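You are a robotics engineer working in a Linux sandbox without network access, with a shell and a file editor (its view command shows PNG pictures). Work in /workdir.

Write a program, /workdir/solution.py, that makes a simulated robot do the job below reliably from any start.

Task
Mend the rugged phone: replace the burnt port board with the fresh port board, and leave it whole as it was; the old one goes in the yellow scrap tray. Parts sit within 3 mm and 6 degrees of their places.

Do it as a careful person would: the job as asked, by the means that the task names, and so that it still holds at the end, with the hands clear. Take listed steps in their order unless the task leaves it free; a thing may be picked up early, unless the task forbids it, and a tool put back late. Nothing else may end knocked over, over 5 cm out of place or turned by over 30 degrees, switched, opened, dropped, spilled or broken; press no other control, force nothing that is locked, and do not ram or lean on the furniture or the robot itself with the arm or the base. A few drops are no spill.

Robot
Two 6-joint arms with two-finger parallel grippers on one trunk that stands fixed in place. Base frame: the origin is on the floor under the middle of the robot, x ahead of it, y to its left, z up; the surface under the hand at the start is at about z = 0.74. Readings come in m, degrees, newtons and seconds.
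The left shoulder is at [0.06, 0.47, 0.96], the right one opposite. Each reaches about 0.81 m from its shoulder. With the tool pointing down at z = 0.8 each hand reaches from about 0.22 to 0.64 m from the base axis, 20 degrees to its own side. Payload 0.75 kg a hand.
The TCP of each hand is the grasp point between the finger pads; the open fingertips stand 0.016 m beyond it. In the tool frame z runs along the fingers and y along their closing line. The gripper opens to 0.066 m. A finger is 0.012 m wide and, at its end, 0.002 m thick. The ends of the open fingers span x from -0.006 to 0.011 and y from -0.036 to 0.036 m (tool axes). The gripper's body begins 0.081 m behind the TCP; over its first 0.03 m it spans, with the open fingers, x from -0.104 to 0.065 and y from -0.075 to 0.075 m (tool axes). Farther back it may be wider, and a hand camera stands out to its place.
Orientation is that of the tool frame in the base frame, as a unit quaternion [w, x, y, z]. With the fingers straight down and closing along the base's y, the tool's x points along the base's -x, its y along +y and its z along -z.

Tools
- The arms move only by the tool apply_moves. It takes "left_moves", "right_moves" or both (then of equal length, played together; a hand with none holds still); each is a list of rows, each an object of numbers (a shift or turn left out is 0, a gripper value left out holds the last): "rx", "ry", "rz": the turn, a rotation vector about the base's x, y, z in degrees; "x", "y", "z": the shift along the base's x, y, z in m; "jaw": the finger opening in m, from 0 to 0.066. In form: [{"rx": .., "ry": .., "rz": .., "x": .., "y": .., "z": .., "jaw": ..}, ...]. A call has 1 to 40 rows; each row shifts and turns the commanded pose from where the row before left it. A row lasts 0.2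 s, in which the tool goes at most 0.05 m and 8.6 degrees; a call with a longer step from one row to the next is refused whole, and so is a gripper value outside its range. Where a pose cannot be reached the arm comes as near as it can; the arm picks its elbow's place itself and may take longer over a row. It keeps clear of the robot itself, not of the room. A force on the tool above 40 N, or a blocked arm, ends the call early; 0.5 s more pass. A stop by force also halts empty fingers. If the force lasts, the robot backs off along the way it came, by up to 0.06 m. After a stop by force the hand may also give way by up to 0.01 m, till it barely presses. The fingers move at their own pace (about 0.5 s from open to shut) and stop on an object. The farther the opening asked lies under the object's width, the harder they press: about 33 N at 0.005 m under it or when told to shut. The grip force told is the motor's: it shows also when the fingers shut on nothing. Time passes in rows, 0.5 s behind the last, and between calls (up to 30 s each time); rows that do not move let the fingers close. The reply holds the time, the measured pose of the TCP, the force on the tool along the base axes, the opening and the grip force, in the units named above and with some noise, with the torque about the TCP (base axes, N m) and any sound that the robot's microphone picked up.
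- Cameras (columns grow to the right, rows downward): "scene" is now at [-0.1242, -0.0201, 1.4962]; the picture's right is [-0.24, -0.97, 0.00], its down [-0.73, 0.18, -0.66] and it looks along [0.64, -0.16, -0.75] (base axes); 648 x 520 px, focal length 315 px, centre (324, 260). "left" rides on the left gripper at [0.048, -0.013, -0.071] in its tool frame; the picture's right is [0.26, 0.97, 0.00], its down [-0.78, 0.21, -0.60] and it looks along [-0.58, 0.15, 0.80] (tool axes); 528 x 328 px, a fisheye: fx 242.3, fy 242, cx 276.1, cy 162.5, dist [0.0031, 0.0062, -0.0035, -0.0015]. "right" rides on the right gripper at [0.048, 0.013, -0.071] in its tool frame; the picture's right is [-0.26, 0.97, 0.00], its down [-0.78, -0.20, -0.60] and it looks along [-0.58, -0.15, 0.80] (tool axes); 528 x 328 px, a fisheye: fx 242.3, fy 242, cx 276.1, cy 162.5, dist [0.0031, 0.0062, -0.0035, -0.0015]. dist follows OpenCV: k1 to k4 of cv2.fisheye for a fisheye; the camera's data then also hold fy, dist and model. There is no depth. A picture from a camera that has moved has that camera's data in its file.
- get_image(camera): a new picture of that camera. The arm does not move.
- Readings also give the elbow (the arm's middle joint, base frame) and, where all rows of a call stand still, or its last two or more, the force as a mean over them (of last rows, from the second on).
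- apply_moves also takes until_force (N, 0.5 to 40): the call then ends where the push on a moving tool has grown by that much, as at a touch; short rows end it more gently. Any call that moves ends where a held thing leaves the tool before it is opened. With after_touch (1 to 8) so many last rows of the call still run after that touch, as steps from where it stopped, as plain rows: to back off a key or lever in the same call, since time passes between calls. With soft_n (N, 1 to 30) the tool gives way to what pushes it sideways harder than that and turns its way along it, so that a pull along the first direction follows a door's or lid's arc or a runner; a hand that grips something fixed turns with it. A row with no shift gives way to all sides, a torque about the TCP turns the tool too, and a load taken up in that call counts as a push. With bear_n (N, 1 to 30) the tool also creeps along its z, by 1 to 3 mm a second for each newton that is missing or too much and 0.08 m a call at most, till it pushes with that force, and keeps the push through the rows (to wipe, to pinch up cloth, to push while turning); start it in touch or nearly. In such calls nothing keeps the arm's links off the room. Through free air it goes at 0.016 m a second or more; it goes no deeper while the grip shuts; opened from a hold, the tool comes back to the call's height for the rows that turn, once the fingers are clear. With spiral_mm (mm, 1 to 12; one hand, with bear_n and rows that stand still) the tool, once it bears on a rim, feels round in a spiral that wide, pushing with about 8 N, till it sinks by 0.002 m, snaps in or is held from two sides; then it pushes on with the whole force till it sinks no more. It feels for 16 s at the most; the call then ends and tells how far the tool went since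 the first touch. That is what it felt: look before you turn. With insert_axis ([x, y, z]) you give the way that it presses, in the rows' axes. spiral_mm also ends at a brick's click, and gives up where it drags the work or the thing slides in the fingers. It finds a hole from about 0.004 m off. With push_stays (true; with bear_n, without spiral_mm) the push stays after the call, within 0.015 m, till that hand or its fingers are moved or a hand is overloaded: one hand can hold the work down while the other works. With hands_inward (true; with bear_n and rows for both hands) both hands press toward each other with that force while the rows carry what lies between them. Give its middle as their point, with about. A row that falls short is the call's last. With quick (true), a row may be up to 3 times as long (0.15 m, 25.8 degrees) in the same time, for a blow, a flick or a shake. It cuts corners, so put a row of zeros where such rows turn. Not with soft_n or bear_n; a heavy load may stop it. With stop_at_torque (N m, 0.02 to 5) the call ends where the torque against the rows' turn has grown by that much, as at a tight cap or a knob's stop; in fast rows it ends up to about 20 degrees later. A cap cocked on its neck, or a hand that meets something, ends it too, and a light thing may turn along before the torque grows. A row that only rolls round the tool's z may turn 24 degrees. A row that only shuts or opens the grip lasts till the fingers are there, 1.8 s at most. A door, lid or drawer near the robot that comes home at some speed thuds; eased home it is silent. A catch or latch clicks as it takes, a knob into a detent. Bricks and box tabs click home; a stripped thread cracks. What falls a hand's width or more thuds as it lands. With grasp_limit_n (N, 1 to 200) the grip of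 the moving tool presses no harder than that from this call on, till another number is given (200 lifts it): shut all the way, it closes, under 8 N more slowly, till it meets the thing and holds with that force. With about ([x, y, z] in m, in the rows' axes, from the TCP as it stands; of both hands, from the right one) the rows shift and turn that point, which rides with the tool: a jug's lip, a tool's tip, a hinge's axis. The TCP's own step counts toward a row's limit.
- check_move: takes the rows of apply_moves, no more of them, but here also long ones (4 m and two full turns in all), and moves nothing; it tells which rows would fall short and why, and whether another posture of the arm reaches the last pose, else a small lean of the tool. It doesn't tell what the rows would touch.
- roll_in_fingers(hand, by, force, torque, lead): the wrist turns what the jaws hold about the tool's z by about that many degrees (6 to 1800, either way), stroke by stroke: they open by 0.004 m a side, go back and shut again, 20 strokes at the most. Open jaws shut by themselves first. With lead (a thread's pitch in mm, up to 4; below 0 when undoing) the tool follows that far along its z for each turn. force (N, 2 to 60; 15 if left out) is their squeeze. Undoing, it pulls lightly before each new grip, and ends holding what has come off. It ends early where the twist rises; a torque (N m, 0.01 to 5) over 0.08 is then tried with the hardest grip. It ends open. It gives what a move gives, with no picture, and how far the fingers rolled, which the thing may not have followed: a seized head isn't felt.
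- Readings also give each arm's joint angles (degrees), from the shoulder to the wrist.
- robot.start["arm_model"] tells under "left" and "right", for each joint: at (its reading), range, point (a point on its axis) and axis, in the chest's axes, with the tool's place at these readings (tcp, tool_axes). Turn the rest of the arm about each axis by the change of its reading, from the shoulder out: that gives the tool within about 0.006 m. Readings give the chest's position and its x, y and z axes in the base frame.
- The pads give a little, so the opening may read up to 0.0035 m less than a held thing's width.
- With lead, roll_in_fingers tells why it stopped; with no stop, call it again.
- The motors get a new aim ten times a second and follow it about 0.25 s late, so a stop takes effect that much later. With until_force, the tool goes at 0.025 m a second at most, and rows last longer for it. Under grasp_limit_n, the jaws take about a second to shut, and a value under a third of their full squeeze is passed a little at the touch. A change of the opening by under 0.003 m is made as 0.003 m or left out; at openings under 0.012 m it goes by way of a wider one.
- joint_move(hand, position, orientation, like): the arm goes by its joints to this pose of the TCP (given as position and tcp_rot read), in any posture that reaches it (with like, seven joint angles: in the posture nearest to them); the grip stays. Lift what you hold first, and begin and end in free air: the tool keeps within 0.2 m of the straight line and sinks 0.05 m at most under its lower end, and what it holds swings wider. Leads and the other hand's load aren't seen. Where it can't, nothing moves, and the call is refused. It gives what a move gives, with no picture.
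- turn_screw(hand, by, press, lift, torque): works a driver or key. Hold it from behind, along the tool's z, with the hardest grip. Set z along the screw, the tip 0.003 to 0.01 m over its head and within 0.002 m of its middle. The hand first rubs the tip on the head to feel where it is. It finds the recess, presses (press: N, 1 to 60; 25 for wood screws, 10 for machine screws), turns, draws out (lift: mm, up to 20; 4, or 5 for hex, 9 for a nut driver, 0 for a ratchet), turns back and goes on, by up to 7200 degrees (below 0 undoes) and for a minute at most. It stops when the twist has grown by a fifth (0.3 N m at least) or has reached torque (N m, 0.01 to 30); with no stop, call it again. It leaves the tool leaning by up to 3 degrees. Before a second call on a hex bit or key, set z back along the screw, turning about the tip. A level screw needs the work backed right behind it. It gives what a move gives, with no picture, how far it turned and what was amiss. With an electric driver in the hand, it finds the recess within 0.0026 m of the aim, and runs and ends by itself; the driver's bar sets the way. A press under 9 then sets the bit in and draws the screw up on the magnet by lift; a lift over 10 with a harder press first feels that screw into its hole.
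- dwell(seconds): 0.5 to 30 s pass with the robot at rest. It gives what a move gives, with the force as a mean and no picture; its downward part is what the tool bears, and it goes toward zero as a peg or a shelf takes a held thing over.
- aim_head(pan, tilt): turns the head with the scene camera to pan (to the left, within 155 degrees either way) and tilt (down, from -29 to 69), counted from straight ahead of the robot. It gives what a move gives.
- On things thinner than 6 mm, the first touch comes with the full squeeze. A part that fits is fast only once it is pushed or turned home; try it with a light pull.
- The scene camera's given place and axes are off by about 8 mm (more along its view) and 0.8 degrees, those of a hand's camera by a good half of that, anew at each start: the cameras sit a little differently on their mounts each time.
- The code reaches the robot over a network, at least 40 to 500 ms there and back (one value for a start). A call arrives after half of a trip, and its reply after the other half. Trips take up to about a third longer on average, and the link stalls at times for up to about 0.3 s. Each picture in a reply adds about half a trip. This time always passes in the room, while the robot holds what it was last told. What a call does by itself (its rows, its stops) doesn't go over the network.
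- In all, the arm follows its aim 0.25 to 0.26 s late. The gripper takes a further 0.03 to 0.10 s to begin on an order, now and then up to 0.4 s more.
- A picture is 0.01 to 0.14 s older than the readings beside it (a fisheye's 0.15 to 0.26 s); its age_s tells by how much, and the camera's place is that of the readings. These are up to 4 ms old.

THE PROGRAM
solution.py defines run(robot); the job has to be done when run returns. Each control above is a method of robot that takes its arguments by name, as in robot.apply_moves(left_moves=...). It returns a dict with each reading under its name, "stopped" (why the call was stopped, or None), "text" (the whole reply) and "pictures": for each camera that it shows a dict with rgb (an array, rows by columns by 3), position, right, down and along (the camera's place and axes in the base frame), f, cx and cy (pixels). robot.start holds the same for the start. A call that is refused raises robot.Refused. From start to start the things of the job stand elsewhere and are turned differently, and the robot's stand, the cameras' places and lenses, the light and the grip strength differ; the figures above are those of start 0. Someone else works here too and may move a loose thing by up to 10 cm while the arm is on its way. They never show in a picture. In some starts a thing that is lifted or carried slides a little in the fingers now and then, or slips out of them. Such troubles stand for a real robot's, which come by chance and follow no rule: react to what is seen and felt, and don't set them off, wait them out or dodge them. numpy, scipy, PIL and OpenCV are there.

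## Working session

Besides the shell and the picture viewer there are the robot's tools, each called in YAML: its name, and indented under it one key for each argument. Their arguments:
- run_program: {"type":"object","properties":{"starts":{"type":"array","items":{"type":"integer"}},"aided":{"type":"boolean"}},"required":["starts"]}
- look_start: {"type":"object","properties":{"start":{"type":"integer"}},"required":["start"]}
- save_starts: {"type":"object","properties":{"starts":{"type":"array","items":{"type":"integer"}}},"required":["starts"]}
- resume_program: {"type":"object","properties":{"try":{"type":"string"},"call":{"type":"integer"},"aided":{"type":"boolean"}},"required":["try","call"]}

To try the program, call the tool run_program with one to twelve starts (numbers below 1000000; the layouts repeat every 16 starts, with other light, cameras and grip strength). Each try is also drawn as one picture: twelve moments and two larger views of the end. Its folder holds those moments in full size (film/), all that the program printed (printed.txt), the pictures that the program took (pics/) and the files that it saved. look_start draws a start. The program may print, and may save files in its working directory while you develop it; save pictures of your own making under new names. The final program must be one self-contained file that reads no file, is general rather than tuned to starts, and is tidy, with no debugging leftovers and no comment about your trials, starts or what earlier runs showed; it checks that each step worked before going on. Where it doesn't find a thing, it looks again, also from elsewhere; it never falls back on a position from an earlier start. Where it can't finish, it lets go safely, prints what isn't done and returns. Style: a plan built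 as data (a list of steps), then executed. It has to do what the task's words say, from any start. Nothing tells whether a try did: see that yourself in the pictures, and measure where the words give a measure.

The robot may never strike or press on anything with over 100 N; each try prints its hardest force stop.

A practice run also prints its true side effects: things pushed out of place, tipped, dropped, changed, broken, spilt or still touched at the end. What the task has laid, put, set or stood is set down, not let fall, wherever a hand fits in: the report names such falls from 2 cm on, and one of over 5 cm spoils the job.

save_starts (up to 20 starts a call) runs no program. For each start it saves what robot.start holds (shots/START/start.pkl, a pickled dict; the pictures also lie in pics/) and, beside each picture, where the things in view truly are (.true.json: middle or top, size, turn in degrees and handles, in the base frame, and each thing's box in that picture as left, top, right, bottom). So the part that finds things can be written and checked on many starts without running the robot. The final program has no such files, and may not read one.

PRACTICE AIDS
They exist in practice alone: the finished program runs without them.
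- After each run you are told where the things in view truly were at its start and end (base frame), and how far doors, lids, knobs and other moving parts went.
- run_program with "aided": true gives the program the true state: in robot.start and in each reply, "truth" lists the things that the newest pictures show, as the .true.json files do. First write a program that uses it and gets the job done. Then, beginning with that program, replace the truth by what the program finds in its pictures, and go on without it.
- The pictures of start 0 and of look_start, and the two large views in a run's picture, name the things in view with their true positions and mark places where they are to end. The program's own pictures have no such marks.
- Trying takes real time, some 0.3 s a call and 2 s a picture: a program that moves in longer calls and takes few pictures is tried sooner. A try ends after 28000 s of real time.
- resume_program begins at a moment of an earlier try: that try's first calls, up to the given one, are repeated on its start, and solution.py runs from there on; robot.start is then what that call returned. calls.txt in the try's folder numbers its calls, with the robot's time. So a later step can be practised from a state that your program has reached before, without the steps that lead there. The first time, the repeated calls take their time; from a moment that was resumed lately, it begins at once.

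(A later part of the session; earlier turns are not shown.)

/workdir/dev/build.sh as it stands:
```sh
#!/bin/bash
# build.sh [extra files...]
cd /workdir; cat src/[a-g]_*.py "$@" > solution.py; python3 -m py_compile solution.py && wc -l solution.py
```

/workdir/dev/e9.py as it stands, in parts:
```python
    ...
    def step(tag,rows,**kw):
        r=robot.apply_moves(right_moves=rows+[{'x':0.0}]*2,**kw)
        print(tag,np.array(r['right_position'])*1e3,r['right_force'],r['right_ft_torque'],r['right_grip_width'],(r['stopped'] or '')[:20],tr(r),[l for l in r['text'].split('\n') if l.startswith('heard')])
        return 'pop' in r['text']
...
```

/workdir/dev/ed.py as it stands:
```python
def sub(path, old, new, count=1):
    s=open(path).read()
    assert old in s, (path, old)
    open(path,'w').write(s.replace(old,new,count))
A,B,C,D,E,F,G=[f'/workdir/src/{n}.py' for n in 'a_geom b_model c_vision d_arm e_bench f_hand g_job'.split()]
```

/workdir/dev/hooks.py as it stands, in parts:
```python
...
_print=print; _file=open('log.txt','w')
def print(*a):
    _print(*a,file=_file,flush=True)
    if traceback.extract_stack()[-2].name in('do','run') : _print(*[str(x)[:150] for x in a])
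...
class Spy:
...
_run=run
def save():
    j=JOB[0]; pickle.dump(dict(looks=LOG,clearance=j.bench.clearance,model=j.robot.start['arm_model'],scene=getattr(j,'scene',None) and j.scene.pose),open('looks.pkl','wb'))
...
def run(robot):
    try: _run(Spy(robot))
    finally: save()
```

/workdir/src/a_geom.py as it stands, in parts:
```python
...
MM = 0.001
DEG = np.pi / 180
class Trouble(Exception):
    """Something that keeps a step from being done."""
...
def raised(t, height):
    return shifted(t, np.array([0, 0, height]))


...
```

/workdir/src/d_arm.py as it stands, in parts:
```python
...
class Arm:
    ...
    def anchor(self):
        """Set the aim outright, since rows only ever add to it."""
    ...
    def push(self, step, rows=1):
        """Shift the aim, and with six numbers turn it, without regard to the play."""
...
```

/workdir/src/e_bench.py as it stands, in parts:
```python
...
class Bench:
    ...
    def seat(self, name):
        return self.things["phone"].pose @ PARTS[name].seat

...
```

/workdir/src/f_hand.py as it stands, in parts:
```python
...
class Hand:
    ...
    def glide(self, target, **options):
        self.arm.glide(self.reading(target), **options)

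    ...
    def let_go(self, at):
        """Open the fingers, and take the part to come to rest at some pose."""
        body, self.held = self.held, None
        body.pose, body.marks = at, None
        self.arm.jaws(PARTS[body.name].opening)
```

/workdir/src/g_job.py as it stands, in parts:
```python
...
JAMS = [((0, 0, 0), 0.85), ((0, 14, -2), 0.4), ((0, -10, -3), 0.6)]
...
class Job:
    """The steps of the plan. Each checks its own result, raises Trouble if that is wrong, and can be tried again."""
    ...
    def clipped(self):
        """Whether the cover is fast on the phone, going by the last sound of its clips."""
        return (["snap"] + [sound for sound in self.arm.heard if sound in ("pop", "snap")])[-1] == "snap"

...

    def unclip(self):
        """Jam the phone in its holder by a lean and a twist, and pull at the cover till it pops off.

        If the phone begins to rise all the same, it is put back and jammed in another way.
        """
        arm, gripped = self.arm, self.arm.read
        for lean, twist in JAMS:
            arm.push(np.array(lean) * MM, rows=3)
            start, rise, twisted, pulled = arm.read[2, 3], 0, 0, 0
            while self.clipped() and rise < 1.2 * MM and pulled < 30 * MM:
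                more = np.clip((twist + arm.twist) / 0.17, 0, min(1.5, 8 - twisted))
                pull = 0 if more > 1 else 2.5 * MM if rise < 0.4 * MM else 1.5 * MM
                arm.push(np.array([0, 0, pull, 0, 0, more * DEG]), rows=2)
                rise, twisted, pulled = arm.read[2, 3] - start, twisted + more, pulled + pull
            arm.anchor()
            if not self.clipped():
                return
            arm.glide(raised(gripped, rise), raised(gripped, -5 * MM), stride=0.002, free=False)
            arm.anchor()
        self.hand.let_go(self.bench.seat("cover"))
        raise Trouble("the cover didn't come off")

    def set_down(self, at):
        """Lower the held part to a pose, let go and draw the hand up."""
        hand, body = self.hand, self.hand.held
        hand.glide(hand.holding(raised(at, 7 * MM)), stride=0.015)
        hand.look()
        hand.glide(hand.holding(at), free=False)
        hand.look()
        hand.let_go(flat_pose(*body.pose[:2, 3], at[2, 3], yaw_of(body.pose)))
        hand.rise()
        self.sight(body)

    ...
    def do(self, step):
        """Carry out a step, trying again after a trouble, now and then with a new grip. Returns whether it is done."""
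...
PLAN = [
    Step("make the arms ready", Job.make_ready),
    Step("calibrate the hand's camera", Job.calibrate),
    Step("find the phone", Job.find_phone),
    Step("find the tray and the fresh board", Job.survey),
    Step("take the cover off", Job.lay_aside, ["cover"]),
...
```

run_program:
  starts: [35,44,45,46,47,51]
  aided: true

```text
start 35: the program crashed; ended at 60 s after 35 calls; force stops 0; side effects: rugged cover is still touched; picture: runs/043_start35/film.png
truly, at the start (base frame, m): fresh port board middle [0.418, -0.067, 0.756], turned 163.0 degrees; orange back cover middle [0.55, -0.166, 0.768], turned 180.0 degrees; yellow scrap tray top [0.4, -0.255, 0.744], turned -180.0 degrees; board rest middle [0.418, -0.067, 0.746], turned 163.0 degrees; yellow scrap tray middle [0.4, -0.255, 0.752], turned -180.0 degrees; rugged phone middle [0.55, -0.185, 0.759], turned 180.0 degrees; leaflet middle [0.571, -0.526, 0.873], turned -172.0 degrees
truly, at the end (base frame, m): fresh port board middle [0.418, -0.067, 0.756], turned 163.0 degrees; orange back cover middle [0.55, -0.166, 0.768], turned 180.0 degrees; yellow scrap tray top [0.4, -0.255, 0.744], turned -180.0 degrees; rugged phone middle [0.55, -0.185, 0.759], turned 180.0 degrees; board rest middle [0.418, -0.067, 0.746], turned 163.0 degrees; yellow scrap tray middle [0.4, -0.255, 0.752], turned -180.0 degrees; yellow plug middle [0.872, -0.183, 0.745], turned -180.0 degrees; leaflet middle [0.571, -0.526, 0.873], turned -172.0 degrees; yellow lead middle [0.9, -0.092, 0.743]; yellow plug middle [0.928, -0.183, 0.745], turned 180.0 degrees; blue plug middle [0.972, -0.179, 0.744], turned -180.0 degrees
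Traceback (most recent call last):
  File "solution.py", line 1520, in run
    j.do(Step('take the cover off',Job.take,['cover'])); j.do(PLAN[4]); save()
    ~~~~^^^^^^^^^^^^^^^^^^^^^^^^^^^^^^^^^^^^^^^^^^^^^^^
  File "solution.py", line 1440, in <lambda>
    old=getattr(cls,name); setattr(cls,name,lambda self,*a,**k: f(old,self,*a,**k))
                                                                ~^^^^^^^^^^^^^^^^^
  File "solution.py", line 1481, in _do
    print(f'== {step.words} (t={j.arm.time:.0f}, call {j.robot.calls})'); return old(j,step)
                                                                                 ~~~^^^^^^^^
  File "solution.py", line 1378, in do
    trouble = self.attempt(lambda: step.action(self, *step.things))
  File "solution.py", line 1366, in attempt
    action()
    ~~~~~~^^
  File "solution.py", line 1378, in <lambda>
    trouble = self.attempt(lambda: step.action(self, *step.things))
                                   ~~~~~~~~~~~^^^^^^^^^^^^^^^^^^^^
  File "solution.py", line 1239, in take
    self.unclip()
    ~~~~~~~~~~~^^
  File "solution.py", line 1251, in unclip
    arm.push(np.array(lean) * MM, rows=3)
    ~~~~~~~~^^^^^^^^^^^^^^^^^^^^^^^^^^^^^
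  File "solution.py", line 1440, in <lambda>
    old=getattr(cls,name); setattr(cls,name,lambda self,*a,**k: f(old,self,*a,**k))
                                                                ~^^^^^^^^^^^^^^^^^
  File "solution.py", line 1478, in _push
    if not SET: print('         push',(np.asarray(step)[[2,5]]/(MM,DEG)).round(1),'read',(a.read[:3,3]/MM).round(1),'twist',a.twist,'w',a.width,a.robot.force)
                                       ~~~~~~~~~~~~~~~~^^^^^^^
IndexError: index 5 is out of bounds for axis 0 with size 3

start 44: the program crashed; ended at 55 s after 28 calls; force stops 0; side effects: rugged cover is still touched; picture: runs/043_start44/film.png
truly, at the start (base frame, m): fresh port board middle [0.344, -0.02, 0.756], turned 169.0 degrees; orange back cover middle [0.5, -0.116, 0.768], turned 180.0 degrees; yellow scrap tray top [0.35, -0.205, 0.744], turned -180.0 degrees; leaflet middle [0.544, -0.433, 0.873], turned -174.0 degrees; board rest middle [0.344, -0.02, 0.746], turned 169.0 degrees; yellow scrap tray middle [0.35, -0.205, 0.752], turned -180.0 degrees; rugged phone middle [0.5, -0.135, 0.759], turned 180.0 degrees
truly, at the end (base frame, m): fresh port board middle [0.344, -0.02, 0.756], turned 169.0 degrees; orange back cover middle [0.5, -0.116, 0.768], turned -180.0 degrees; yellow scrap tray top [0.35, -0.205, 0.744], turned -180.0 degrees; rugged phone middle [0.5, -0.135, 0.759], turned -180.0 degrees; yellow scrap tray middle [0.35, -0.205, 0.752], turned -180.0 degrees; board rest middle [0.344, -0.02, 0.746], turned 169.0 degrees; leaflet middle [0.544, -0.433, 0.873], turned -174.0 degrees; yellow plug middle [0.822, -0.133, 0.745], turned -180.0 degrees; yellow lead middle [0.85, -0.042, 0.743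]; yellow plug middle [0.878, -0.133, 0.745], turned 180.0 degrees; blue plug middle [0.922, -0.129, 0.744], turned -180.0 degrees
Traceback (most recent call last):
  File "solution.py", line 1520, in run
    j.do(Step('take the cover off',Job.take,['cover'])); j.do(PLAN[4]); save()
    ~~~~^^^^^^^^^^^^^^^^^^^^^^^^^^^^^^^^^^^^^^^^^^^^^^^
  File "solution.py", line 1440, in <lambda>
    old=getattr(cls,name); setattr(cls,name,lambda self,*a,**k: f(old,self,*a,**k))
                                                                ~^^^^^^^^^^^^^^^^^
  File "solution.py", line 1481, in _do
    print(f'== {step.words} (t={j.arm.time:.0f}, call {j.robot.calls})'); return old(j,step)
                                                                                 ~~~^^^^^^^^
  File "solution.py", line 1378, in do
    trouble = self.attempt(lambda: step.action(self, *step.things))
  File "solution.py", line 1366, in attempt
    action()
    ~~~~~~^^
  File "solution.py", line 1378, in <lambda>
    trouble = self.attempt(lambda: step.action(self, *step.things))
                                   ~~~~~~~~~~~^^^^^^^^^^^^^^^^^^^^
  File "solution.py", line 1239, in take
    self.unclip()
    ~~~~~~~~~~~^^
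  File "solution.py", line 1251, in unclip
    arm.push(np.array(lean) * MM, rows=3)
    ~~~~~~~~^^^^^^^^^^^^^^^^^^^^^^^^^^^^^
  File "solution.py", line 1440, in <lambda>
    old=getattr(cls,name); setattr(cls,name,lambda self,*a,**k: f(old,self,*a,**k))
                                                                ~^^^^^^^^^^^^^^^^^
  File "solution.py", line 1478, in _push
    if not SET: print('         push',(np.asarray(step)[[2,5]]/(MM,DEG)).round(1),'read',(a.read[:3,3]/MM).round(1),'twist',a.twist,'w',a.width,a.robot.force)
                                       ~~~~~~~~~~~~~~~~^^^^^^^
IndexError: index 5 is out of bounds for axis 0 with size 3

start 45: the program crashed; ended at 50 s after 30 calls; force stops 0; side effects: rugged cover is still touched; picture: runs/043_start45/film.png
truly, at the start (base frame, m): fresh port board middle [0.333, -0.074, 0.756], turned 155.0 degrees; orange back cover middle [0.5, -0.166, 0.768], turned 180.0 degrees; yellow scrap tray top [0.35, -0.255, 0.744], turned -180.0 degrees; board rest middle [0.333, -0.074, 0.746], turned 155.0 degrees; yellow scrap tray middle [0.35, -0.255, 0.752], turned -180.0 degrees; rugged phone middle [0.5, -0.185, 0.759], turned 180.0 degrees; leaflet middle [0.501, -0.518, 0.873], turned 178.0 degrees
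truly, at the end (base frame, m): fresh port board middle [0.333, -0.074, 0.756], turned 155.0 degrees; orange back cover middle [0.5, -0.166, 0.768], turned -180.0 degrees; yellow scrap tray top [0.35, -0.255, 0.744], turned -180.0 degrees; rugged phone middle [0.5, -0.185, 0.759], turned -180.0 degrees; yellow scrap tray middle [0.35, -0.255, 0.752], turned -180.0 degrees; board rest middle [0.333, -0.074, 0.746], turned 155.0 degrees; yellow plug middle [0.822, -0.183, 0.745], turned -180.0 degrees; leaflet middle [0.501, -0.518, 0.873], turned 178.0 degrees; yellow lead middle [0.85, -0.092, 0.743]; yellow plug middle [0.878, -0.183, 0.745], turned 180.0 degrees; blue plug middle [0.922, -0.179, 0.744], turned -180.0 degrees
Traceback (most recent call last):
  File "solution.py", line 1520, in run
    j.do(Step('take the cover off',Job.take,['cover'])); j.do(PLAN[4]); save()
    ~~~~^^^^^^^^^^^^^^^^^^^^^^^^^^^^^^^^^^^^^^^^^^^^^^^
  File "solution.py", line 1440, in <lambda>
    old=getattr(cls,name); setattr(cls,name,lambda self,*a,**k: f(old,self,*a,**k))
                                                                ~^^^^^^^^^^^^^^^^^
  File "solution.py", line 1481, in _do
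    print(f'== {step.words} (t={j.arm.time:.0f}, call {j.robot.calls})'); return old(j,step)
                                                                                 ~~~^^^^^^^^
  File "solution.py", line 1378, in do
    trouble = self.attempt(lambda: step.action(self, *step.things))
  File "solution.py", line 1366, in attempt
    action()
    ~~~~~~^^
  File "solution.py", line 1378, in <lambda>
    trouble = self.attempt(lambda: step.action(self, *step.things))
                                   ~~~~~~~~~~~^^^^^^^^^^^^^^^^^^^^
  File "solution.py", line 1239, in take
    self.unclip()
    ~~~~~~~~~~~^^
  File "solution.py", line 1251, in unclip
    arm.push(np.array(lean) * MM, rows=3)
    ~~~~~~~~^^^^^^^^^^^^^^^^^^^^^^^^^^^^^
  File "solution.py", line 1440, in <lambda>
    old=getattr(cls,name); setattr(cls,name,lambda self,*a,**k: f(old,self,*a,**k))
                                                                ~^^^^^^^^^^^^^^^^^
  File "solution.py", line 1478, in _push
    if not SET: print('         push',(np.asarray(step)[[2,5]]/(MM,DEG)).round(1),'read',(a.read[:3,3]/MM).round(1),'twist',a.twist,'w',a.width,a.robot.force)
                                       ~~~~~~~~~~~~~~~~^^^^^^^
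IndexError: index 5 is out of bounds for axis 0 with size 3

start 46: the program crashed; ended at 47 s after 29 calls; force stops 0; side effects: rugged cover is still touched; picture: runs/043_start46/film.png
truly, at the start (base frame, m): fresh port board middle [0.328, -0.08, 0.756], turned -174.0 degrees; orange back cover middle [0.5, -0.116, 0.768], turned -180.0 degrees; yellow scrap tray top [0.35, -0.205, 0.744], turned -180.0 degrees; board rest middle [0.328, -0.08, 0.746], turned -174.0 degrees; yellow scrap tray middle [0.35, -0.205, 0.752], turned -180.0 degrees; rugged phone middle [0.5, -0.135, 0.759], turned -180.0 degrees; leaflet middle [0.518, -0.459, 0.873], turned -179.0 degrees
truly, at the end (base frame, m): fresh port board middle [0.328, -0.08, 0.756], turned -174.0 degrees; orange back cover middle [0.5, -0.115, 0.768], turned -180.0 degrees; yellow scrap tray top [0.35, -0.205, 0.744], turned -180.0 degrees; rugged phone middle [0.5, -0.135, 0.759], turned -180.0 degrees; yellow scrap tray middle [0.35, -0.205, 0.752], turned -180.0 degrees; board rest middle [0.328, -0.08, 0.746], turned -174.0 degrees; yellow plug middle [0.822, -0.133, 0.745], turned -180.0 degrees; leaflet middle [0.518, -0.459, 0.873], turned -179.0 degrees; yellow lead middle [0.85, -0.041, 0.743]; yellow plug middle [0.878, -0.133, 0.745], turned -180.0 degrees; blue plug middle [0.922, -0.129, 0.744], turned -180.0 degrees
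Traceback (most recent call last):
  File "solution.py", line 1520, in run
    j.do(Step('take the cover off',Job.take,['cover'])); j.do(PLAN[4]); save()
    ~~~~^^^^^^^^^^^^^^^^^^^^^^^^^^^^^^^^^^^^^^^^^^^^^^^
  File "solution.py", line 1440, in <lambda>
    old=getattr(cls,name); setattr(cls,name,lambda self,*a,**k: f(old,self,*a,**k))
                                                                ~^^^^^^^^^^^^^^^^^
  File "solution.py", line 1481, in _do
    print(f'== {step.words} (t={j.arm.time:.0f}, call {j.robot.calls})'); return old(j,step)
                                                                                 ~~~^^^^^^^^
  File "solution.py", line 1378, in do
    trouble = self.attempt(lambda: step.action(self, *step.things))
  File "solution.py", line 1366, in attempt
    action()
    ~~~~~~^^
  File "solution.py", line 1378, in <lambda>
    trouble = self.attempt(lambda: step.action(self, *step.things))
                                   ~~~~~~~~~~~^^^^^^^^^^^^^^^^^^^^
  File "solution.py", line 1239, in take
    self.unclip()
    ~~~~~~~~~~~^^
  File "solution.py", line 1251, in unclip
    arm.push(np.array(lean) * MM, rows=3)
    ~~~~~~~~^^^^^^^^^^^^^^^^^^^^^^^^^^^^^
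  File "solution.py", line 1440, in <lambda>
    old=getattr(cls,name); setattr(cls,name,lambda self,*a,**k: f(old,self,*a,**k))
                                                                ~^^^^^^^^^^^^^^^^^
  File "solution.py", line 1478, in _push
    if not SET: print('         push',(np.asarray(step)[[2,5]]/(MM,DEG)).round(1),'read',(a.read[:3,3]/MM).round(1),'twist',a.twist,'w',a.width,a.robot.force)
                                       ~~~~~~~~~~~~~~~~^^^^^^^
IndexError: index 5 is out of bounds for axis 0 with size 3

start 47: the program crashed; ended at 46 s after 29 calls; force stops 0; side effects: rugged cover is still touched; picture: runs/043_start47/film.png
truly, at the start (base frame, m): fresh port board middle [0.343, -0.038, 0.756], turned -165.0 degrees; orange back cover middle [0.5, -0.116, 0.768], turned 180.0 degrees; yellow scrap tray top [0.35, -0.205, 0.744], turned -180.0 degrees; leaflet middle [0.52, -0.443, 0.873], turned 168.0 degrees; board rest middle [0.343, -0.038, 0.746], turned -165.0 degrees; yellow scrap tray middle [0.35, -0.205, 0.752], turned -180.0 degrees; rugged phone middle [0.5, -0.135, 0.759], turned 180.0 degrees
truly, at the end (base frame, m): fresh port board middle [0.343, -0.038, 0.756], turned -165.0 degrees; orange back cover middle [0.5, -0.116, 0.769], turned 180.0 degrees; yellow scrap tray top [0.35, -0.205, 0.744], turned -180.0 degrees; rugged phone middle [0.5, -0.135, 0.76], turned 180.0 degrees; yellow scrap tray middle [0.35, -0.205, 0.752], turned -180.0 degrees; board rest middle [0.343, -0.038, 0.746], turned -165.0 degrees; leaflet middle [0.52, -0.443, 0.873], turned 168.0 degrees; yellow plug middle [0.822, -0.133, 0.745], turned -180.0 degrees; yellow lead middle [0.85, -0.042, 0.743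]; yellow plug middle [0.878, -0.133, 0.745], turned 180.0 degrees; blue plug middle [0.922, -0.129, 0.744], turned -180.0 degrees
Traceback (most recent call last):
  File "solution.py", line 1520, in run
    j.do(Step('take the cover off',Job.take,['cover'])); j.do(PLAN[4]); save()
    ~~~~^^^^^^^^^^^^^^^^^^^^^^^^^^^^^^^^^^^^^^^^^^^^^^^
  File "solution.py", line 1440, in <lambda>
    old=getattr(cls,name); setattr(cls,name,lambda self,*a,**k: f(old,self,*a,**k))
                                                                ~^^^^^^^^^^^^^^^^^
  File "solution.py", line 1481, in _do
    print(f'== {step.words} (t={j.arm.time:.0f}, call {j.robot.calls})'); return old(j,step)
                                                                                 ~~~^^^^^^^^
  File "solution.py", line 1378, in do
    trouble = self.attempt(lambda: step.action(self, *step.things))
  File "solution.py", line 1366, in attempt
    action()
    ~~~~~~^^
  File "solution.py", line 1378, in <lambda>
    trouble = self.attempt(lambda: step.action(self, *step.things))
                                   ~~~~~~~~~~~^^^^^^^^^^^^^^^^^^^^
  File "solution.py", line 1239, in take
    self.unclip()
    ~~~~~~~~~~~^^
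  File "solution.py", line 1251, in unclip
    arm.push(np.array(lean) * MM, rows=3)
    ~~~~~~~~^^^^^^^^^^^^^^^^^^^^^^^^^^^^^
  File "solution.py", line 1440, in <lambda>
    old=getattr(cls,name); setattr(cls,name,lambda self,*a,**k: f(old,self,*a,**k))
                                                                ~^^^^^^^^^^^^^^^^^
  File "solution.py", line 1478, in _push
    if not SET: print('         push',(np.asarray(step)[[2,5]]/(MM,DEG)).round(1),'read',(a.read[:3,3]/MM).round(1),'twist',a.twist,'w',a.width,a.robot.force)
                                       ~~~~~~~~~~~~~~~~^^^^^^^
IndexError: index 5 is out of bounds for axis 0 with size 3

start 51: the program crashed; ended at 58 s after 32 calls; force stops 0; side effects: rugged cover is still touched; picture: runs/043_start51/film.png
truly, at the start (base frame, m): fresh port board middle [0.418, -0.067, 0.756], turned 163.0 degrees; orange back cover middle [0.55, -0.166, 0.768], turned 180.0 degrees; yellow scrap tray top [0.4, -0.255, 0.744], turned -180.0 degrees; board rest middle [0.418, -0.067, 0.746], turned 163.0 degrees; yellow scrap tray middle [0.4, -0.255, 0.752], turned -180.0 degrees; rugged phone middle [0.55, -0.185, 0.759], turned 180.0 degrees; leaflet middle [0.571, -0.526, 0.873], turned -172.0 degrees
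truly, at the end (base frame, m): fresh port board middle [0.418, -0.067, 0.756], turned 163.0 degrees; orange back cover middle [0.55, -0.166, 0.768], turned 180.0 degrees; yellow scrap tray top [0.4, -0.255, 0.744], turned -180.0 degrees; rugged phone middle [0.55, -0.185, 0.76], turned 180.0 degrees; board rest middle [0.418, -0.067, 0.746], turned 163.0 degrees; yellow scrap tray middle [0.4, -0.255, 0.752], turned -180.0 degrees; yellow plug middle [0.872, -0.183, 0.745], turned -180.0 degrees; leaflet middle [0.571, -0.526, 0.873], turned -172.0 degrees; yellow lead middle [0.9, -0.092, 0.743]; yellow plug middle [0.928, -0.183, 0.745], turned 180.0 degrees; blue plug middle [0.972, -0.179, 0.744], turned -180.0 degrees
Traceback (most recent call last):
  File "solution.py", line 1520, in run
    j.do(Step('take the cover off',Job.take,['cover'])); j.do(PLAN[4]); save()
    ~~~~^^^^^^^^^^^^^^^^^^^^^^^^^^^^^^^^^^^^^^^^^^^^^^^
  File "solution.py", line 1440, in <lambda>
    old=getattr(cls,name); setattr(cls,name,lambda self,*a,**k: f(old,self,*a,**k))
                                                                ~^^^^^^^^^^^^^^^^^
  File "solution.py", line 1481, in _do
    print(f'== {step.words} (t={j.arm.time:.0f}, call {j.robot.calls})'); return old(j,step)
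                                                                                 ~~~^^^^^^^^
  File "solution.py", line 1378, in do
    trouble = self.attempt(lambda: step.action(self, *step.things))
  File "solution.py", line 1366, in attempt
    action()
    ~~~~~~^^
  File "solution.py", line 1378, in <lambda>
    trouble = self.attempt(lambda: step.action(self, *step.things))
                                   ~~~~~~~~~~~^^^^^^^^^^^^^^^^^^^^
  File "solution.py", line 1239, in take
    self.unclip()
    ~~~~~~~~~~~^^
  File "solution.py", line 1251, in unclip
    arm.push(np.array(lean) * MM, rows=3)
    ~~~~~~~~^^^^^^^^^^^^^^^^^^^^^^^^^^^^^
  File "solution.py", line 1440, in <lambda>
    old=getattr(cls,name); setattr(cls,name,lambda self,*a,**k: f(old,self,*a,**k))
                                                                ~^^^^^^^^^^^^^^^^^
  File "solution.py", line 1478, in _push
    if not SET: print('         push',(np.asarray(step)[[2,5]]/(MM,DEG)).round(1),'read',(a.read[:3,3]/MM).round(1),'twist',a.twist,'w',a.width,a.robot.force)
                                       ~~~~~~~~~~~~~~~~^^^^^^^
IndexError: index 5 is out of bounds for axis 0 with size 3
```

```bash
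cd /workdir; cat > dev/pops.py <<'EOF'
import glob,re,sys
for f in sorted(glob.glob(f'runs/{sys.argv[1]}_*/log.txt')):
    s=open(f).read(); seg=s.split('== take the cover off')[1].split('== take the battery')[0]; out=[]; z0=None
    for l in seg.splitlines():
        m=re.search(r'push (\[.*?\]) read \[ *([-\d.]+) +([-\d.]+) +([-\d.]+) *\] twist ([-\d.]+)',l)
        if m:
            z=float(m[4]); z0=z0 or z
            out.append(('| ' if m[1]=='lean' or m[1]=='[0.]' else '')+'%.1f/%.2f'%(z-z0,-float(m[5])))
        elif 'heard' in l or 'take the cover' in l: out.append(l.strip())
    print(f[5:17],' '.join(out))
EOF
python3 dev/pops.py 043
```

```text
043_start35/ 
043_start44/ 
043_start45/ 
043_start46/ 
043_start47/ 
043_start51/ 
```

```bash
cd /workdir && python3 - <<'EOF'
exec(open('dev/ed.py').read())
H='dev/hooks.py'
sub(H,"(np.asarray(step)[[2,5]]/(MM,DEG)).round(1)","(np.asarray(step)[[2,5]]/(MM,DEG)).round(1) if len(step)==6 else [0.0]")
sub(H,"""    try: _run(Spy(robot))
    finally: save()""","""    try: main(Spy(robot))
    except Exception: print(traceback.format_exc()); _print('DEV CRASH',traceback.format_exc()[-250:])
    finally: save()
main=_run""")
s=open('dev/pops.py').read().replace("m[1]=='lean' or m[1]=='[0.]'","m[1]=='[0.0]'"); open('dev/pops.py','w').write(s)
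EOF
cat > /tmp/x.py <<'EOF'

def main(robot):
    j=Job(robot)
    for s in PLAN[:4]: j.do(s)
    JAMS[:]=[((0,0,0),0.0)]+JAMS[1:]+JAMS[:1]
    j.do(PLAN[4])
EOF
dev/build.sh dev/hooks.py /tmp/x.py
```

```text
1522 solution.py
```

run_program:
  starts: [35,44,45,46,47,51]
  aided: true

```text
start 35: the program ran to its end; ended at 83 s after 51 calls; force stops 0; side effects: none; picture: runs/044_start35/film.png
truly, at the start (base frame, m): fresh port board middle [0.418, -0.067, 0.756], turned 163.0 degrees; orange back cover middle [0.55, -0.166, 0.768], turned 180.0 degrees; yellow scrap tray top [0.4, -0.255, 0.744], turned -180.0 degrees; board rest middle [0.418, -0.067, 0.746], turned 163.0 degrees; yellow scrap tray middle [0.4, -0.255, 0.752], turned -180.0 degrees; rugged phone middle [0.55, -0.185, 0.759], turned 180.0 degrees; leaflet middle [0.571, -0.526, 0.873], turned -172.0 degrees
truly, at the end (base frame, m): fresh port board middle [0.418, -0.067, 0.756], turned 163.0 degrees; large battery middle [0.55, -0.168, 0.762], turned 180.0 degrees; orange back cover middle [0.551, -0.34, 0.751], turned 90.0 degrees; burnt port board middle [0.55, -0.123, 0.761], turned 180.0 degrees; yellow scrap tray top [0.4, -0.255, 0.744], turned -180.0 degrees; rugged phone middle [0.55, -0.185, 0.759], turned 180.0 degrees; leaflet middle [0.571, -0.526, 0.873], turned -172.0 degrees; yellow scrap tray middle [0.4, -0.255, 0.752], turned -180.0 degrees; board rest middle [0.418, -0.067, 0.746], turned 163.0 degrees; yellow plug middle [0.928, -0.183, 0.745], turned 180.0 degrees; yellow lead middle [0.9, -0.092, 0.743]

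start 44: the program ran to its end; ended at 136 s after 76 calls; force stops 0; side effects: none; picture: runs/044_start44/film.png
truly, at the start (base frame, m): fresh port board middle [0.344, -0.02, 0.756], turned 169.0 degrees; orange back cover middle [0.5, -0.116, 0.768], turned 180.0 degrees; yellow scrap tray top [0.35, -0.205, 0.744], turned -180.0 degrees; leaflet middle [0.544, -0.433, 0.873], turned -174.0 degrees; board rest middle [0.344, -0.02, 0.746], turned 169.0 degrees; yellow scrap tray middle [0.35, -0.205, 0.752], turned -180.0 degrees; rugged phone middle [0.5, -0.135, 0.759], turned 180.0 degrees
truly, at the end (base frame, m): fresh port board middle [0.344, -0.02, 0.756], turned 169.0 degrees; speaker module middle [0.483, -0.073, 0.762], turned 180.0 degrees; large battery middle [0.5, -0.117, 0.762], turned 180.0 degrees; orange back cover middle [0.371, -0.107, 0.751], turned 90.0 degrees; burnt port board middle [0.5, -0.073, 0.761], turned 180.0 degrees; yellow scrap tray top [0.35, -0.205, 0.744], turned -180.0 degrees; yellow scrap tray middle [0.35, -0.205, 0.752], turned -180.0 degrees; board rest middle [0.344, -0.02, 0.746], turned 169.0 degrees; rugged phone middle [0.5, -0.135, 0.759], turned -180.0 degrees; leaflet middle [0.544, -0.433, 0.873], turned -174.0 degrees

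start 45: the program ran to its end; ended at 70 s after 45 calls; force stops 0; side effects: none; picture: runs/044_start45/film.png
truly, at the start (base frame, m): fresh port board middle [0.333, -0.074, 0.756], turned 155.0 degrees; orange back cover middle [0.5, -0.166, 0.768], turned 180.0 degrees; yellow scrap tray top [0.35, -0.255, 0.744], turned -180.0 degrees; board rest middle [0.333, -0.074, 0.746], turned 155.0 degrees; yellow scrap tray middle [0.35, -0.255, 0.752], turned -180.0 degrees; rugged phone middle [0.5, -0.185, 0.759], turned 180.0 degrees; leaflet middle [0.501, -0.518, 0.873], turned 178.0 degrees
truly, at the end (base frame, m): fresh port board middle [0.333, -0.074, 0.756], turned 155.0 degrees; speaker module middle [0.483, -0.123, 0.762], turned 180.0 degrees; large battery middle [0.5, -0.167, 0.762], turned 180.0 degrees; orange back cover middle [0.605, -0.304, 0.751], turned 150.0 degrees; burnt port board middle [0.5, -0.123, 0.761], turned 180.0 degrees; yellow scrap tray top [0.35, -0.255, 0.744], turned -180.0 degrees; rugged phone middle [0.5, -0.185, 0.759], turned 180.0 degrees; leaflet middle [0.501, -0.518, 0.873], turned 178.0 degrees; yellow plug middle [0.822, -0.183, 0.745], turned -180.0 degrees; yellow scrap tray middle [0.35, -0.255, 0.752], turned -180.0 degrees; yellow plug middle [0.878, -0.183, 0.745], turned 180.0 degrees; yellow lead middle [0.85, -0.092, 0.743]; blue plug middle [0.922, -0.179, 0.744], turned -180.0 degrees; board rest middle [0.333, -0.074, 0.746], turned 155.0 degrees; blue plug middle [0.978, -0.18, 0.744], turned 180.0 degrees; blue lead middle [0.95, -0.091, 0.742]

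start 46: the program ran to its end; ended at 65 s after 43 calls; force stops 0; side effects: none; picture: runs/044_start46/film.png
truly, at the start (base frame, m): fresh port board middle [0.328, -0.08, 0.756], turned -174.0 degrees; orange back cover middle [0.5, -0.116, 0.768], turned -180.0 degrees; yellow scrap tray top [0.35, -0.205, 0.744], turned -180.0 degrees; board rest middle [0.328, -0.08, 0.746], turned -174.0 degrees; yellow scrap tray middle [0.35, -0.205, 0.752], turned -180.0 degrees; rugged phone middle [0.5, -0.135, 0.759], turned -180.0 degrees; leaflet middle [0.518, -0.459, 0.873], turned -179.0 degrees
truly, at the end (base frame, m): fresh port board middle [0.328, -0.08, 0.756], turned -174.0 degrees; large battery middle [0.5, -0.117, 0.762], turned -180.0 degrees; orange back cover middle [0.606, -0.262, 0.751], turned 149.0 degrees; burnt port board middle [0.5, -0.073, 0.761], turned -180.0 degrees; yellow scrap tray top [0.35, -0.205, 0.744], turned -180.0 degrees; rugged phone middle [0.5, -0.135, 0.759], turned -180.0 degrees; leaflet middle [0.518, -0.459, 0.873], turned -179.0 degrees; yellow plug middle [0.822, -0.133, 0.745], turned -180.0 degrees; yellow scrap tray middle [0.35, -0.205, 0.752], turned -180.0 degrees; yellow plug middle [0.878, -0.133, 0.745], turned -180.0 degrees; yellow lead middle [0.85, -0.041, 0.743]; board rest middle [0.328, -0.08, 0.746], turned -174.0 degrees; blue plug middle [0.922, -0.129, 0.744], turned -180.0 degrees; blue plug middle [0.978, -0.13, 0.744], turned -180.0 degrees; blue lead middle [0.95, -0.041, 0.742]; black plug middle [1.023, -0.13, 0.746], turned -180.0 degrees

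start 47: the program ran to its end; ended at 75 s after 47 calls; force stops 0; side effects: none; picture: runs/044_start47/film.png
truly, at the start (base frame, m): fresh port board middle [0.343, -0.038, 0.756], turned -165.0 degrees; orange back cover middle [0.5, -0.116, 0.768], turned 180.0 degrees; yellow scrap tray top [0.35, -0.205, 0.744], turned -180.0 degrees; leaflet middle [0.52, -0.443, 0.873], turned 168.0 degrees; board rest middle [0.343, -0.038, 0.746], turned -165.0 degrees; yellow scrap tray middle [0.35, -0.205, 0.752], turned -180.0 degrees; rugged phone middle [0.5, -0.135, 0.759], turned 180.0 degrees
truly, at the end (base frame, m): fresh port board middle [0.343, -0.038, 0.756], turned -165.0 degrees; large battery middle [0.5, -0.117, 0.762], turned -180.0 degrees; orange back cover middle [0.589, -0.277, 0.751], turned 121.0 degrees; burnt port board middle [0.5, -0.073, 0.761], turned -180.0 degrees; yellow scrap tray top [0.35, -0.205, 0.744], turned -180.0 degrees; rugged phone middle [0.5, -0.135, 0.759], turned -180.0 degrees; leaflet middle [0.52, -0.443, 0.873], turned 168.0 degrees; yellow scrap tray middle [0.35, -0.205, 0.752], turned -180.0 degrees; board rest middle [0.343, -0.038, 0.746], turned -165.0 degrees; yellow lead middle [0.85, -0.042, 0.743]; blue plug middle [0.978, -0.13, 0.744], turned 180.0 degrees; blue lead middle [0.95, -0.041, 0.742]

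start 51: the program ran to its end; ended at 96 s after 54 calls; force stops 0; side effects: none; picture: runs/044_start51/film.png
truly, at the start (base frame, m): fresh port board middle [0.418, -0.067, 0.756], turned 163.0 degrees; orange back cover middle [0.55, -0.166, 0.768], turned 180.0 degrees; yellow scrap tray top [0.4, -0.255, 0.744], turned -180.0 degrees; board rest middle [0.418, -0.067, 0.746], turned 163.0 degrees; yellow scrap tray middle [0.4, -0.255, 0.752], turned -180.0 degrees; rugged phone middle [0.55, -0.185, 0.759], turned 180.0 degrees; leaflet middle [0.571, -0.526, 0.873], turned -172.0 degrees
truly, at the end (base frame, m): fresh port board middle [0.418, -0.067, 0.756], turned 163.0 degrees; speaker module middle [0.533, -0.123, 0.762], turned -180.0 degrees; large battery middle [0.55, -0.167, 0.762], turned -180.0 degrees; orange back cover middle [0.42, -0.161, 0.751], turned 90.0 degrees; burnt port board middle [0.55, -0.123, 0.761], turned -180.0 degrees; yellow scrap tray top [0.4, -0.255, 0.744], turned -180.0 degrees; yellow scrap tray middle [0.4, -0.255, 0.752], turned -180.0 degrees; board rest middle [0.418, -0.067, 0.746], turned 163.0 degrees; rugged phone middle [0.55, -0.185, 0.759], turned -180.0 degrees; leaflet middle [0.571, -0.526, 0.873], turned -172.0 degrees
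```

```bash
cd /workdir; python3 dev/pops.py 044
```

```text
044_start35/ | 0.0/-0.02 0.0/-0.01 0.0/-0.01 0.2/0.11 0.4/0.08 0.6/-0.01 heard: pop 3.1/0.07
044_start44/ | 0.0/-0.06 0.3/0.12 0.4/0.15 0.5/0.17 0.6/0.19 0.8/0.24 0.9/0.20 3.2/0.18 | 0.7/-0.33 0.8/0.22 0.8/0.73 0.8/0.70 0.9/0.72 0.9/0.65 1.1/0.68 1.2/0.70 1.4/0.67 1.7/0.63 2.3/0.53 | 0.3/0.25 0.5/0.96 0.6/0.92 0.8/0.88 0.9/0.84 0.8/0.81 1.0/0.81 1.4/0.69 2.6/0.52 heard: pop
044_start45/ | 0.0/-0.02 0.1/-0.01 0.2/-0.00 heard: pop 0.5/-0.00
044_start46/ | 0.0/-0.00 heard: pop 0.2/0.03
044_start47/ | 0.0/-0.01 0.0/0.04 0.1/-0.00 0.1/0.05 heard: pop 0.5/0.05
044_start51/ | 0.0/-0.02 0.1/0.01 1.5/0.03 | 0.6/-0.30 0.6/0.43 0.6/0.45 0.8/0.46 heard: pop 1.2/0.34
```

```bash
cd /workdir && for s in 44 46 45; do grep -A60 "hold tips" runs/044_start$s/log.txt | awk '/lay_aside/{exit} {print}' | cut -c1-150; done; sed -n 56,66p runs/044_start44/calls.txt
```

```text
   55 #29 L6 hold tips [-0.7 11.4 21.2] dc [ 0.   0.  -0.1 -0.   0.1  0.1] hold:0.99/144 phon:0.94/151 cove:0.95/279
         push [0.0] read [ 504.3 -124.4  787.1] twist 0.06 w 0.0508 [-4.2, -4.3, 0.0]
         push [2.5 0.4] read [ 504.2 -124.7  787.4] twist -0.12 w 0.0508 [-4.6, -3.6, -1.2]
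         push [2.5 0. ] read [ 504.1 -124.9  787.5] twist -0.15 w 0.0508 [-1.5, -1.3, -2.4]
         push [1.5 0. ] read [ 504.2 -124.9  787.6] twist -0.17 w 0.0508 [-0.7, -0.3, -4.0]
         push [1.5 0. ] read [ 504.1 -124.9  787.7] twist -0.19 w 0.0508 [-1.0, -0.5, -4.9]
         push [1.5 0. ] read [ 504.1 -124.9  787.9] twist -0.24 w 0.0508 [0.9, 0.3, -5.2]
         push [1.5 0. ] read [ 504.1 -125.   788. ] twist -0.2 w 0.0508 [0.2, 0.2, -6.4]
         push [1.5 0. ] read [ 504.  -125.5  790.3] twist -0.18 w 0.0508 [-1.1, -1.7, -6.0]
         push [0.0] read [ 505.6 -123.4  787.8] twist 0.33 w 0.0509 [-18.8, -19.7, 8.3]
         push [0.  1.5] read [ 505.6 -123.4  787.9] twist -0.22 w 0.0509 [-13.1, -13.1, 9.0]
         push [0.  1.1] read [ 505.6 -123.4  787.9] twist -0.73 w 0.0509 [-13.8, -13.7, 8.2]
         push [2.5 0. ] read [ 505.7 -123.5  787.9] twist -0.7 w 0.0509 [-15.3, -13.5, 5.9]
         push [2.5 0. ] read [ 505.7 -123.4  788. ] twist -0.72 w 0.0509 [-14.3, -12.7, 5.7]
         push [2.5 0. ] read [ 505.5 -123.6  788. ] twist -0.65 w 0.0509 [-12.9, -11.9, 2.8]
         push [2.5 0. ] read [ 505.6 -123.5  788.2] twist -0.68 w 0.0509 [-11.2, -11.6, -0.2]
         push [2.5 0. ] read [ 505.5 -123.5  788.3] twist -0.7 w 0.0509 [-13.7, -11.6, -3.6]
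         push [1.5 0. ] read [ 505.5 -123.4  788.5] twist -0.67 w 0.0509 [-10.4, -11.0, -4.1]
         push [1.5 0. ] read [ 505.5 -123.3  788.8] twist -0.63 w 0.0509 [-10.5, -10.1, -4.3]
         push [1.5 0. ] read [ 505.4 -123.5  789.4] twist -0.53 w 0.0509 [-9.5, -8.9, -6.8]
         push [0.0] read [ 504.2 -125.4  787.4] twist -0.25 w 0.0508 [9.0, 9.6, 1.5]
         push [0.  1.5] read [ 504.2 -125.4  787.6] twist -0.96 w 0.0508 [0.1, 4.0, 0.3]
         push [2.5 0. ] read [ 504.2 -125.5  787.7] twist -0.92 w 0.0508 [5.3, 7.8, -0.2]
         push [2.5 0. ] read [ 504.2 -125.4  787.9] twist -0.88 w 0.0508 [0.1, 3.8, -4.4]
         push [1.5 0. ] read [ 504.2 -125.4  788. ] twist -0.84 w 0.0508 [6.5, 7.0, -6.8]
         push [1.5 0. ] read [ 504.3 -125.3  787.9] twist -0.81 w 0.0508 [5.1, 7.6, -6.4]
         push [1.5 0. ] read [ 504.2 -125.4  788.1] twist -0.81 w 0.0508 [6.2, 8.6, -7.5]
         push [1.5 0. ] read [ 503.9 -125.3  788.5] twist -0.69 w 0.0509 [6.0, 8.8, -7.1]
         push [1.5 0. ] read [ 503.5 -125.6  789.7] twist -0.52 w 0.0508 [3.2, 6.9, -7.7]
       heard: pop
  115 #66 L7 take tips [ 1.5 11.7 36.2] dc [ 0.2 -0.1 -0.3 -0.   0.2  0. ] cove:0.88/265 hold:1.00/96 phon:0.90/260
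         SLID [ 0.1 -8.  14.2] at [ 1.9 19.7 22.   0.1 -1.5 -0.4] w 0.0508 [([0.501, -0.116, 0.784], 180.0, 2)]
   42 #27 L6 hold tips [-0.2 11.5 22. ] dc [0.  0.2 0.1 0.  0.  0. ] hold:0.99/175 phon:0.93/166 cove:0.99/280 tray:0.00/19
         push [0.0] read [ 505.3 -127.3  787.1] twist 0.0 w 0.0508 [1.6, 1.1, 0.2]
       heard: pop
         push [2.5 0. ] read [ 505.1 -127.5  787.3] twist -0.03 w 0.0508 [-0.8, -0.4, -2.4]
   49 #32 L7 take tips [ 0.7 13.  32.1] dc [ 1.   0.5  0.1  0.2 -0.3 -0. ] cove:0.97/280 hold:1.00/150 phon:0.74/261 tray:0.00/18
         held [ 0.1 -7.7 15. ] at [ 0.6 20.7 17.1  0.1 -0.  -0.1] w 0.0508 [([0.499, -0.116, 0.778], -180.0, 0)]
   42 #27 L6 hold tips [-0.1 11.4 21.3] dc [ 0.1  0.3 -0.   0.1 -0.  -0. ] hold:0.99/176 phon:0.90/207 cove:0.97/284 tray:0.00/22
         push [0.0] read [ 504.4 -174.3  786. ] twist 0.02 w 0.0508 [0.2, 0.8, 1.1]
         push [2.5 0.1] read [ 504.2 -174.4  786.1] twist 0.01 w 0.0508 [0.2, 0.7, -2.3]
         push [2.5 0.1] read [ 503.9 -174.4  786.2] twist 0.0 w 0.0508 [0.7, 1.0, -2.7]
       heard: pop
         push [2.5 0. ] read [ 503.5 -174.9  786.5] twist 0.0 w 0.0508 [4.0, 2.9, -2.9]
   52 #34 L7 take tips [-1.5 12.1 30.8] dc [ 0.1 -0.1  0.1 -0.   0.   0. ] cove:0.98/284 hold:0.98/157 phon:0.91/135 tray:0.00/22
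         held [-0.1 -7.8 14.3] at [-1.5 19.9 16.5 -0.1  0.5  0.3] w 0.0508 [([0.499, -0.166, 0.778], 180.0, 0)]
56 100.4 s apply_moves
57 102.0 s apply_moves
58 103.6 s apply_moves
59 105.2 s apply_moves
60 106.7 s apply_moves
61 108.2 s apply_moves
62 109.8 s apply_moves
63 111.4 s apply_moves
64 112.5 s joint_move
65 114.9 s apply_moves
66 115.3 s get_image
```

```bash
cd /workdir && cat > /tmp/e.py <<'EOF'
exec(open('dev/ed.py').read())
s=open(G).read()
a=s.index('    def unclip(self):'); b=s.index('    def set_down(self, at):')
s=s[:a]+'''    def unclip(self):
        """Pull the cover off its clips. The phone lies loose, so it is jammed in its holder, in one way or another."""
        for lean, twist in JAMS:
            if self.clipped():
                self.pull(np.array(lean) * MM, twist)
        if self.clipped():
            self.hand.let_go(self.bench.seat("cover"))
            raise Trouble("the cover didn't come off")

    def pull(self, lean, twist):
        """Lean and twist, and pull bit by bit till the cover pops. If the phone rises with it, put that back."""
        arm, gripped = self.arm, self.arm.read
        arm.push(lean, rows=3)
        start, rise, twisted, pulled = arm.read[2, 3], 0, 0, 0
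        while self.clipped() and rise < 1.2 * MM and pulled < 30 * MM:
            more = np.clip((twist + arm.twist) / 0.17, 0, min(1.5, 8 - twisted))
            pull = 0 if more > 1 else 2.5 * MM if rise < 0.4 * MM else 1.5 * MM
            arm.push(np.array([0, 0, pull, 0, 0, more * DEG]), rows=2)
            rise, twisted, pulled = arm.read[2, 3] - start, twisted + more, pulled + pull
        arm.anchor()
        if self.clipped():
            arm.glide(raised(gripped, rise), raised(gripped, -5 * MM), stride=0.002, free=False)
            arm.anchor()

'''+s[b:]
open(G,'w').write(s)
EOF
python3 /tmp/e.py; cat > dev/summ.py <<'EOF'
import glob,re,sys
import numpy as np
num=lambda s:[float(x) for x in re.findall(r'-?\d+\.?\d*',s)]
for f in sorted(glob.glob(f'runs/{sys.argv[1]}*/log.txt')):
    L=open(f).read().splitlines(); out=[]; low=[]; wind=0; step=''; nl=0; longest=0
    for i,l in enumerate(L):
        if l.startswith('=='): step=l[3:]; nl=0
        if ' put_in tips' in l: nl+=1
        if 'wind' in l: wind=max(wind,num(l.split('wind')[1])[0]); longest=max(longest,len(l.split('->')[0].split())-1)
        if 'RELEASE' in l and step.startswith(('put the f','put the s','put the ba','press')) and 'put_in' in L[i-2]:
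            t=re.search(r'\(\[(.*?)\], (.*?), (.*?)\)',L[i-1]); out.append(l.split()[1][:3]+str(nl))
        if 'refit_askew' in l:
            m=re.search(r'refit_askew (.*?) ([\d.]+)/\d+ \[(.*?)\]',l); v=num(m[3]); seat={'cover':(0,19,7),'battery':(0,17.9,7),'speaker':(-16.7,62,8.3)}.get(m[1],(0,62,7))
            out.append('%s(%.1f,%.1f,%.1f|%.0f,%.0f,%.1f)'%(m[2],*(np.array(v[:3])-seat),*v[3:]))
        if 'STOP' in l or 'thud' in l: out.append(l.strip()[:40])
    print(f[5:16],'wind',wind,'settle',longest,' '.join(out))
EOF
python3 dev/summ.py 036; python3 dev/summ.py 035
```

```text
036_start28 wind 1.7 settle 7 fre2 0.83(0.3,0.0,0.0|0,0,-0.3) spe3 0.75(0.6,-0.3,-0.1|0,0,0.0) bat3 0.88(0.1,0.2,0.1|0,-0,0.0) cov3 0.99(-0.3,0.1,1.4|-0,0,0.1)
036_start32 wind 1.9 settle 13 fre3 0.90(0.3,0.1,0.0|0,0,0.2) spe3 0.84(0.8,-0.6,-0.1|0,0,0.3) bat3 0.90(-0.2,-0.1,0.1|0,-0,0.1) cov3 0.99(-0.3,0.1,1.5|0,0,0.1)
036_start33 wind 1.2 settle 8 fre3 0.88(-0.0,0.1,0.0|0,0,-0.2) spe2 0.71(1.3,-0.3,-0.1|0,0,-0.5) bat3 0.78(0.1,-0.1,0.1|0,0,-0.3) cov3 0.99(-0.3,0.1,1.5|0,0,0.3)
036_start34 wind 1.5 settle 6 fre3 0.79(-0.1,0.1,0.1|0,0,-0.1) spe3 0.71(-0.2,-0.2,-0.1|0,0,0.1) bat3 0.82(-0.2,0.1,0.0|0,0,-0.3) cov3 0.97(-0.4,0.0,0.9|-0,1,0.3)
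036_start35 wind 1.7 settle 7 fre3 0.88(-0.5,-0.4,0.0|0,0,-0.3) spe3 0.68(0.4,0.2,-0.1|0,0,-0.4) bat4 0.82(-0.2,0.2,0.1|0,0,-0.1) cov5 0.99(0.0,0.1,1.5|-0,0,0.1)
036_start36 wind 2.5 settle 5 fre3 0.84(-0.0,-0.3,0.1|0,0,-0.2) spe3 0.81(0.1,-0.4,-0.1|0,0,0.3) bat4 0.85(-0.0,-0.1,0.1|0,0,-0.0) cov3 1.00(-0.3,0.2,1.4|0,0,0.1)
036_start37 wind 1.6 settle 14 fre4 0.84(-0.3,-0.1,0.1|0,0,-0.5) spe2 0.71(0.3,-0.2,-0.1|0,0,0.9) bat4 0.81(0.4,-0.2,0.1|0,0,-0.0) cov3 0.99(-0.4,0.0,1.3|-0,0,0.1)
036_start38 wind 2.2 settle 3 
036_start39 wind 1.9 settle 7 fre3 0.84(-0.1,-0.4,0.0|0,0,-0.1) spe3 0.70(-0.9,0.1,0.8|-1,-0,-0.3) bat3 0.83(0.2,-0.3,0.1|0,0,-0.0) cov3 0.99(-0.3,0.3,1.6|0,0,0.3)
036_start40 wind 1.7 settle 4 fre3 0.79(-0.4,0.1,0.0|0,0,0.3) spe3 0.67(0.5,-0.2,-0.1|0,0,1.8) bat2 0.82(0.1,-0.2,0.1|0,0,-0.4) cov3 0.99(-0.4,0.3,1.4|-0,0,0.4)
036_start41 wind 1.8 settle 8 fre3 0.87(0.1,-0.2,0.0|0,0,-0.5) spe3 0.66(0.9,0.2,-0.1|0,0,0.2) bat3 0.83(0.3,0.3,0.1|0,0,0.0) cov3 0.99(-0.1,0.3,1.5|0,0,-0.0)
036_start42 wind 2.0 settle 5 fre3 0.79(-0.3,0.0,0.0|0,0,0.5) spe3 0.73(0.5,0.2,1.3|-1,-1,-0.2) bat3 0.78(0.1,-0.2,0.1|0,0,0.2) cov3 0.99(-0.6,0.1,1.5|0,0,0.5)
035_start26 wind 1.9 settle 9 fre3 0.88(0.2,-0.3,0.0|0,0,-0.3) spe3 0.74(-0.6,0.2,0.9|-0,-0,-0.8) bat3 0.87(0.3,0.1,0.1|0,0,0.0) cov3 0.99(-0.4,0.5,1.8|0,0,0.4) cov6 0.99(-0.6,0.2,1.5|0,0,0.4)
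035_start27 wind 1.8 settle 6 fre4 0.81(-0.1,0.2,0.0|0,0,0.2) spe3 0.68(-0.2,0.1,-0.1|0,0,0.6) bat3 0.80(0.4,-0.3,0.1|0,0,-0.1) cov4 0.99(-0.3,0.3,1.3|-0,0,0.0)
035_start28 wind 0.7 settle 3 
035_start29 wind 1.3 settle 6 fre3 0.86(0.2,0.1,0.0|0,0,0.2) spe3 0.65(0.4,0.1,-0.1|0,0,0.7) bat3 0.80(0.2,0.0,0.0|0,0,-0.3) cov5 0.94(0.3,-0.6,0.5|-0,1,0.4)
035_start30 wind 1.8 settle 6 fre2 0.79(-0.2,0.0,0.0|0,0,0.4) spe3 0.70(-0.1,0.2,1.2|-1,-1,-0.1) bat3 0.81(0.1,0.3,0.1|0,0,-0.3) cov4 0.99(-0.6,0.1,1.5|0,0,0.3) cov9 0.99(-0.3,-0.1,1.5|0,0,0.1)
035_start31 wind 2.3 settle 8 fre3 0.85(-0.5,-0.1,0.1|0,0,0.2) spe3 0.78(0.7,-0.2,-0.1|0,0,0.4) bat3 0.86(-0.0,-0.1,0.1|0,0,0.0) cov3 1.00(-0.1,0.3,1.5|0,0,0.1)
```

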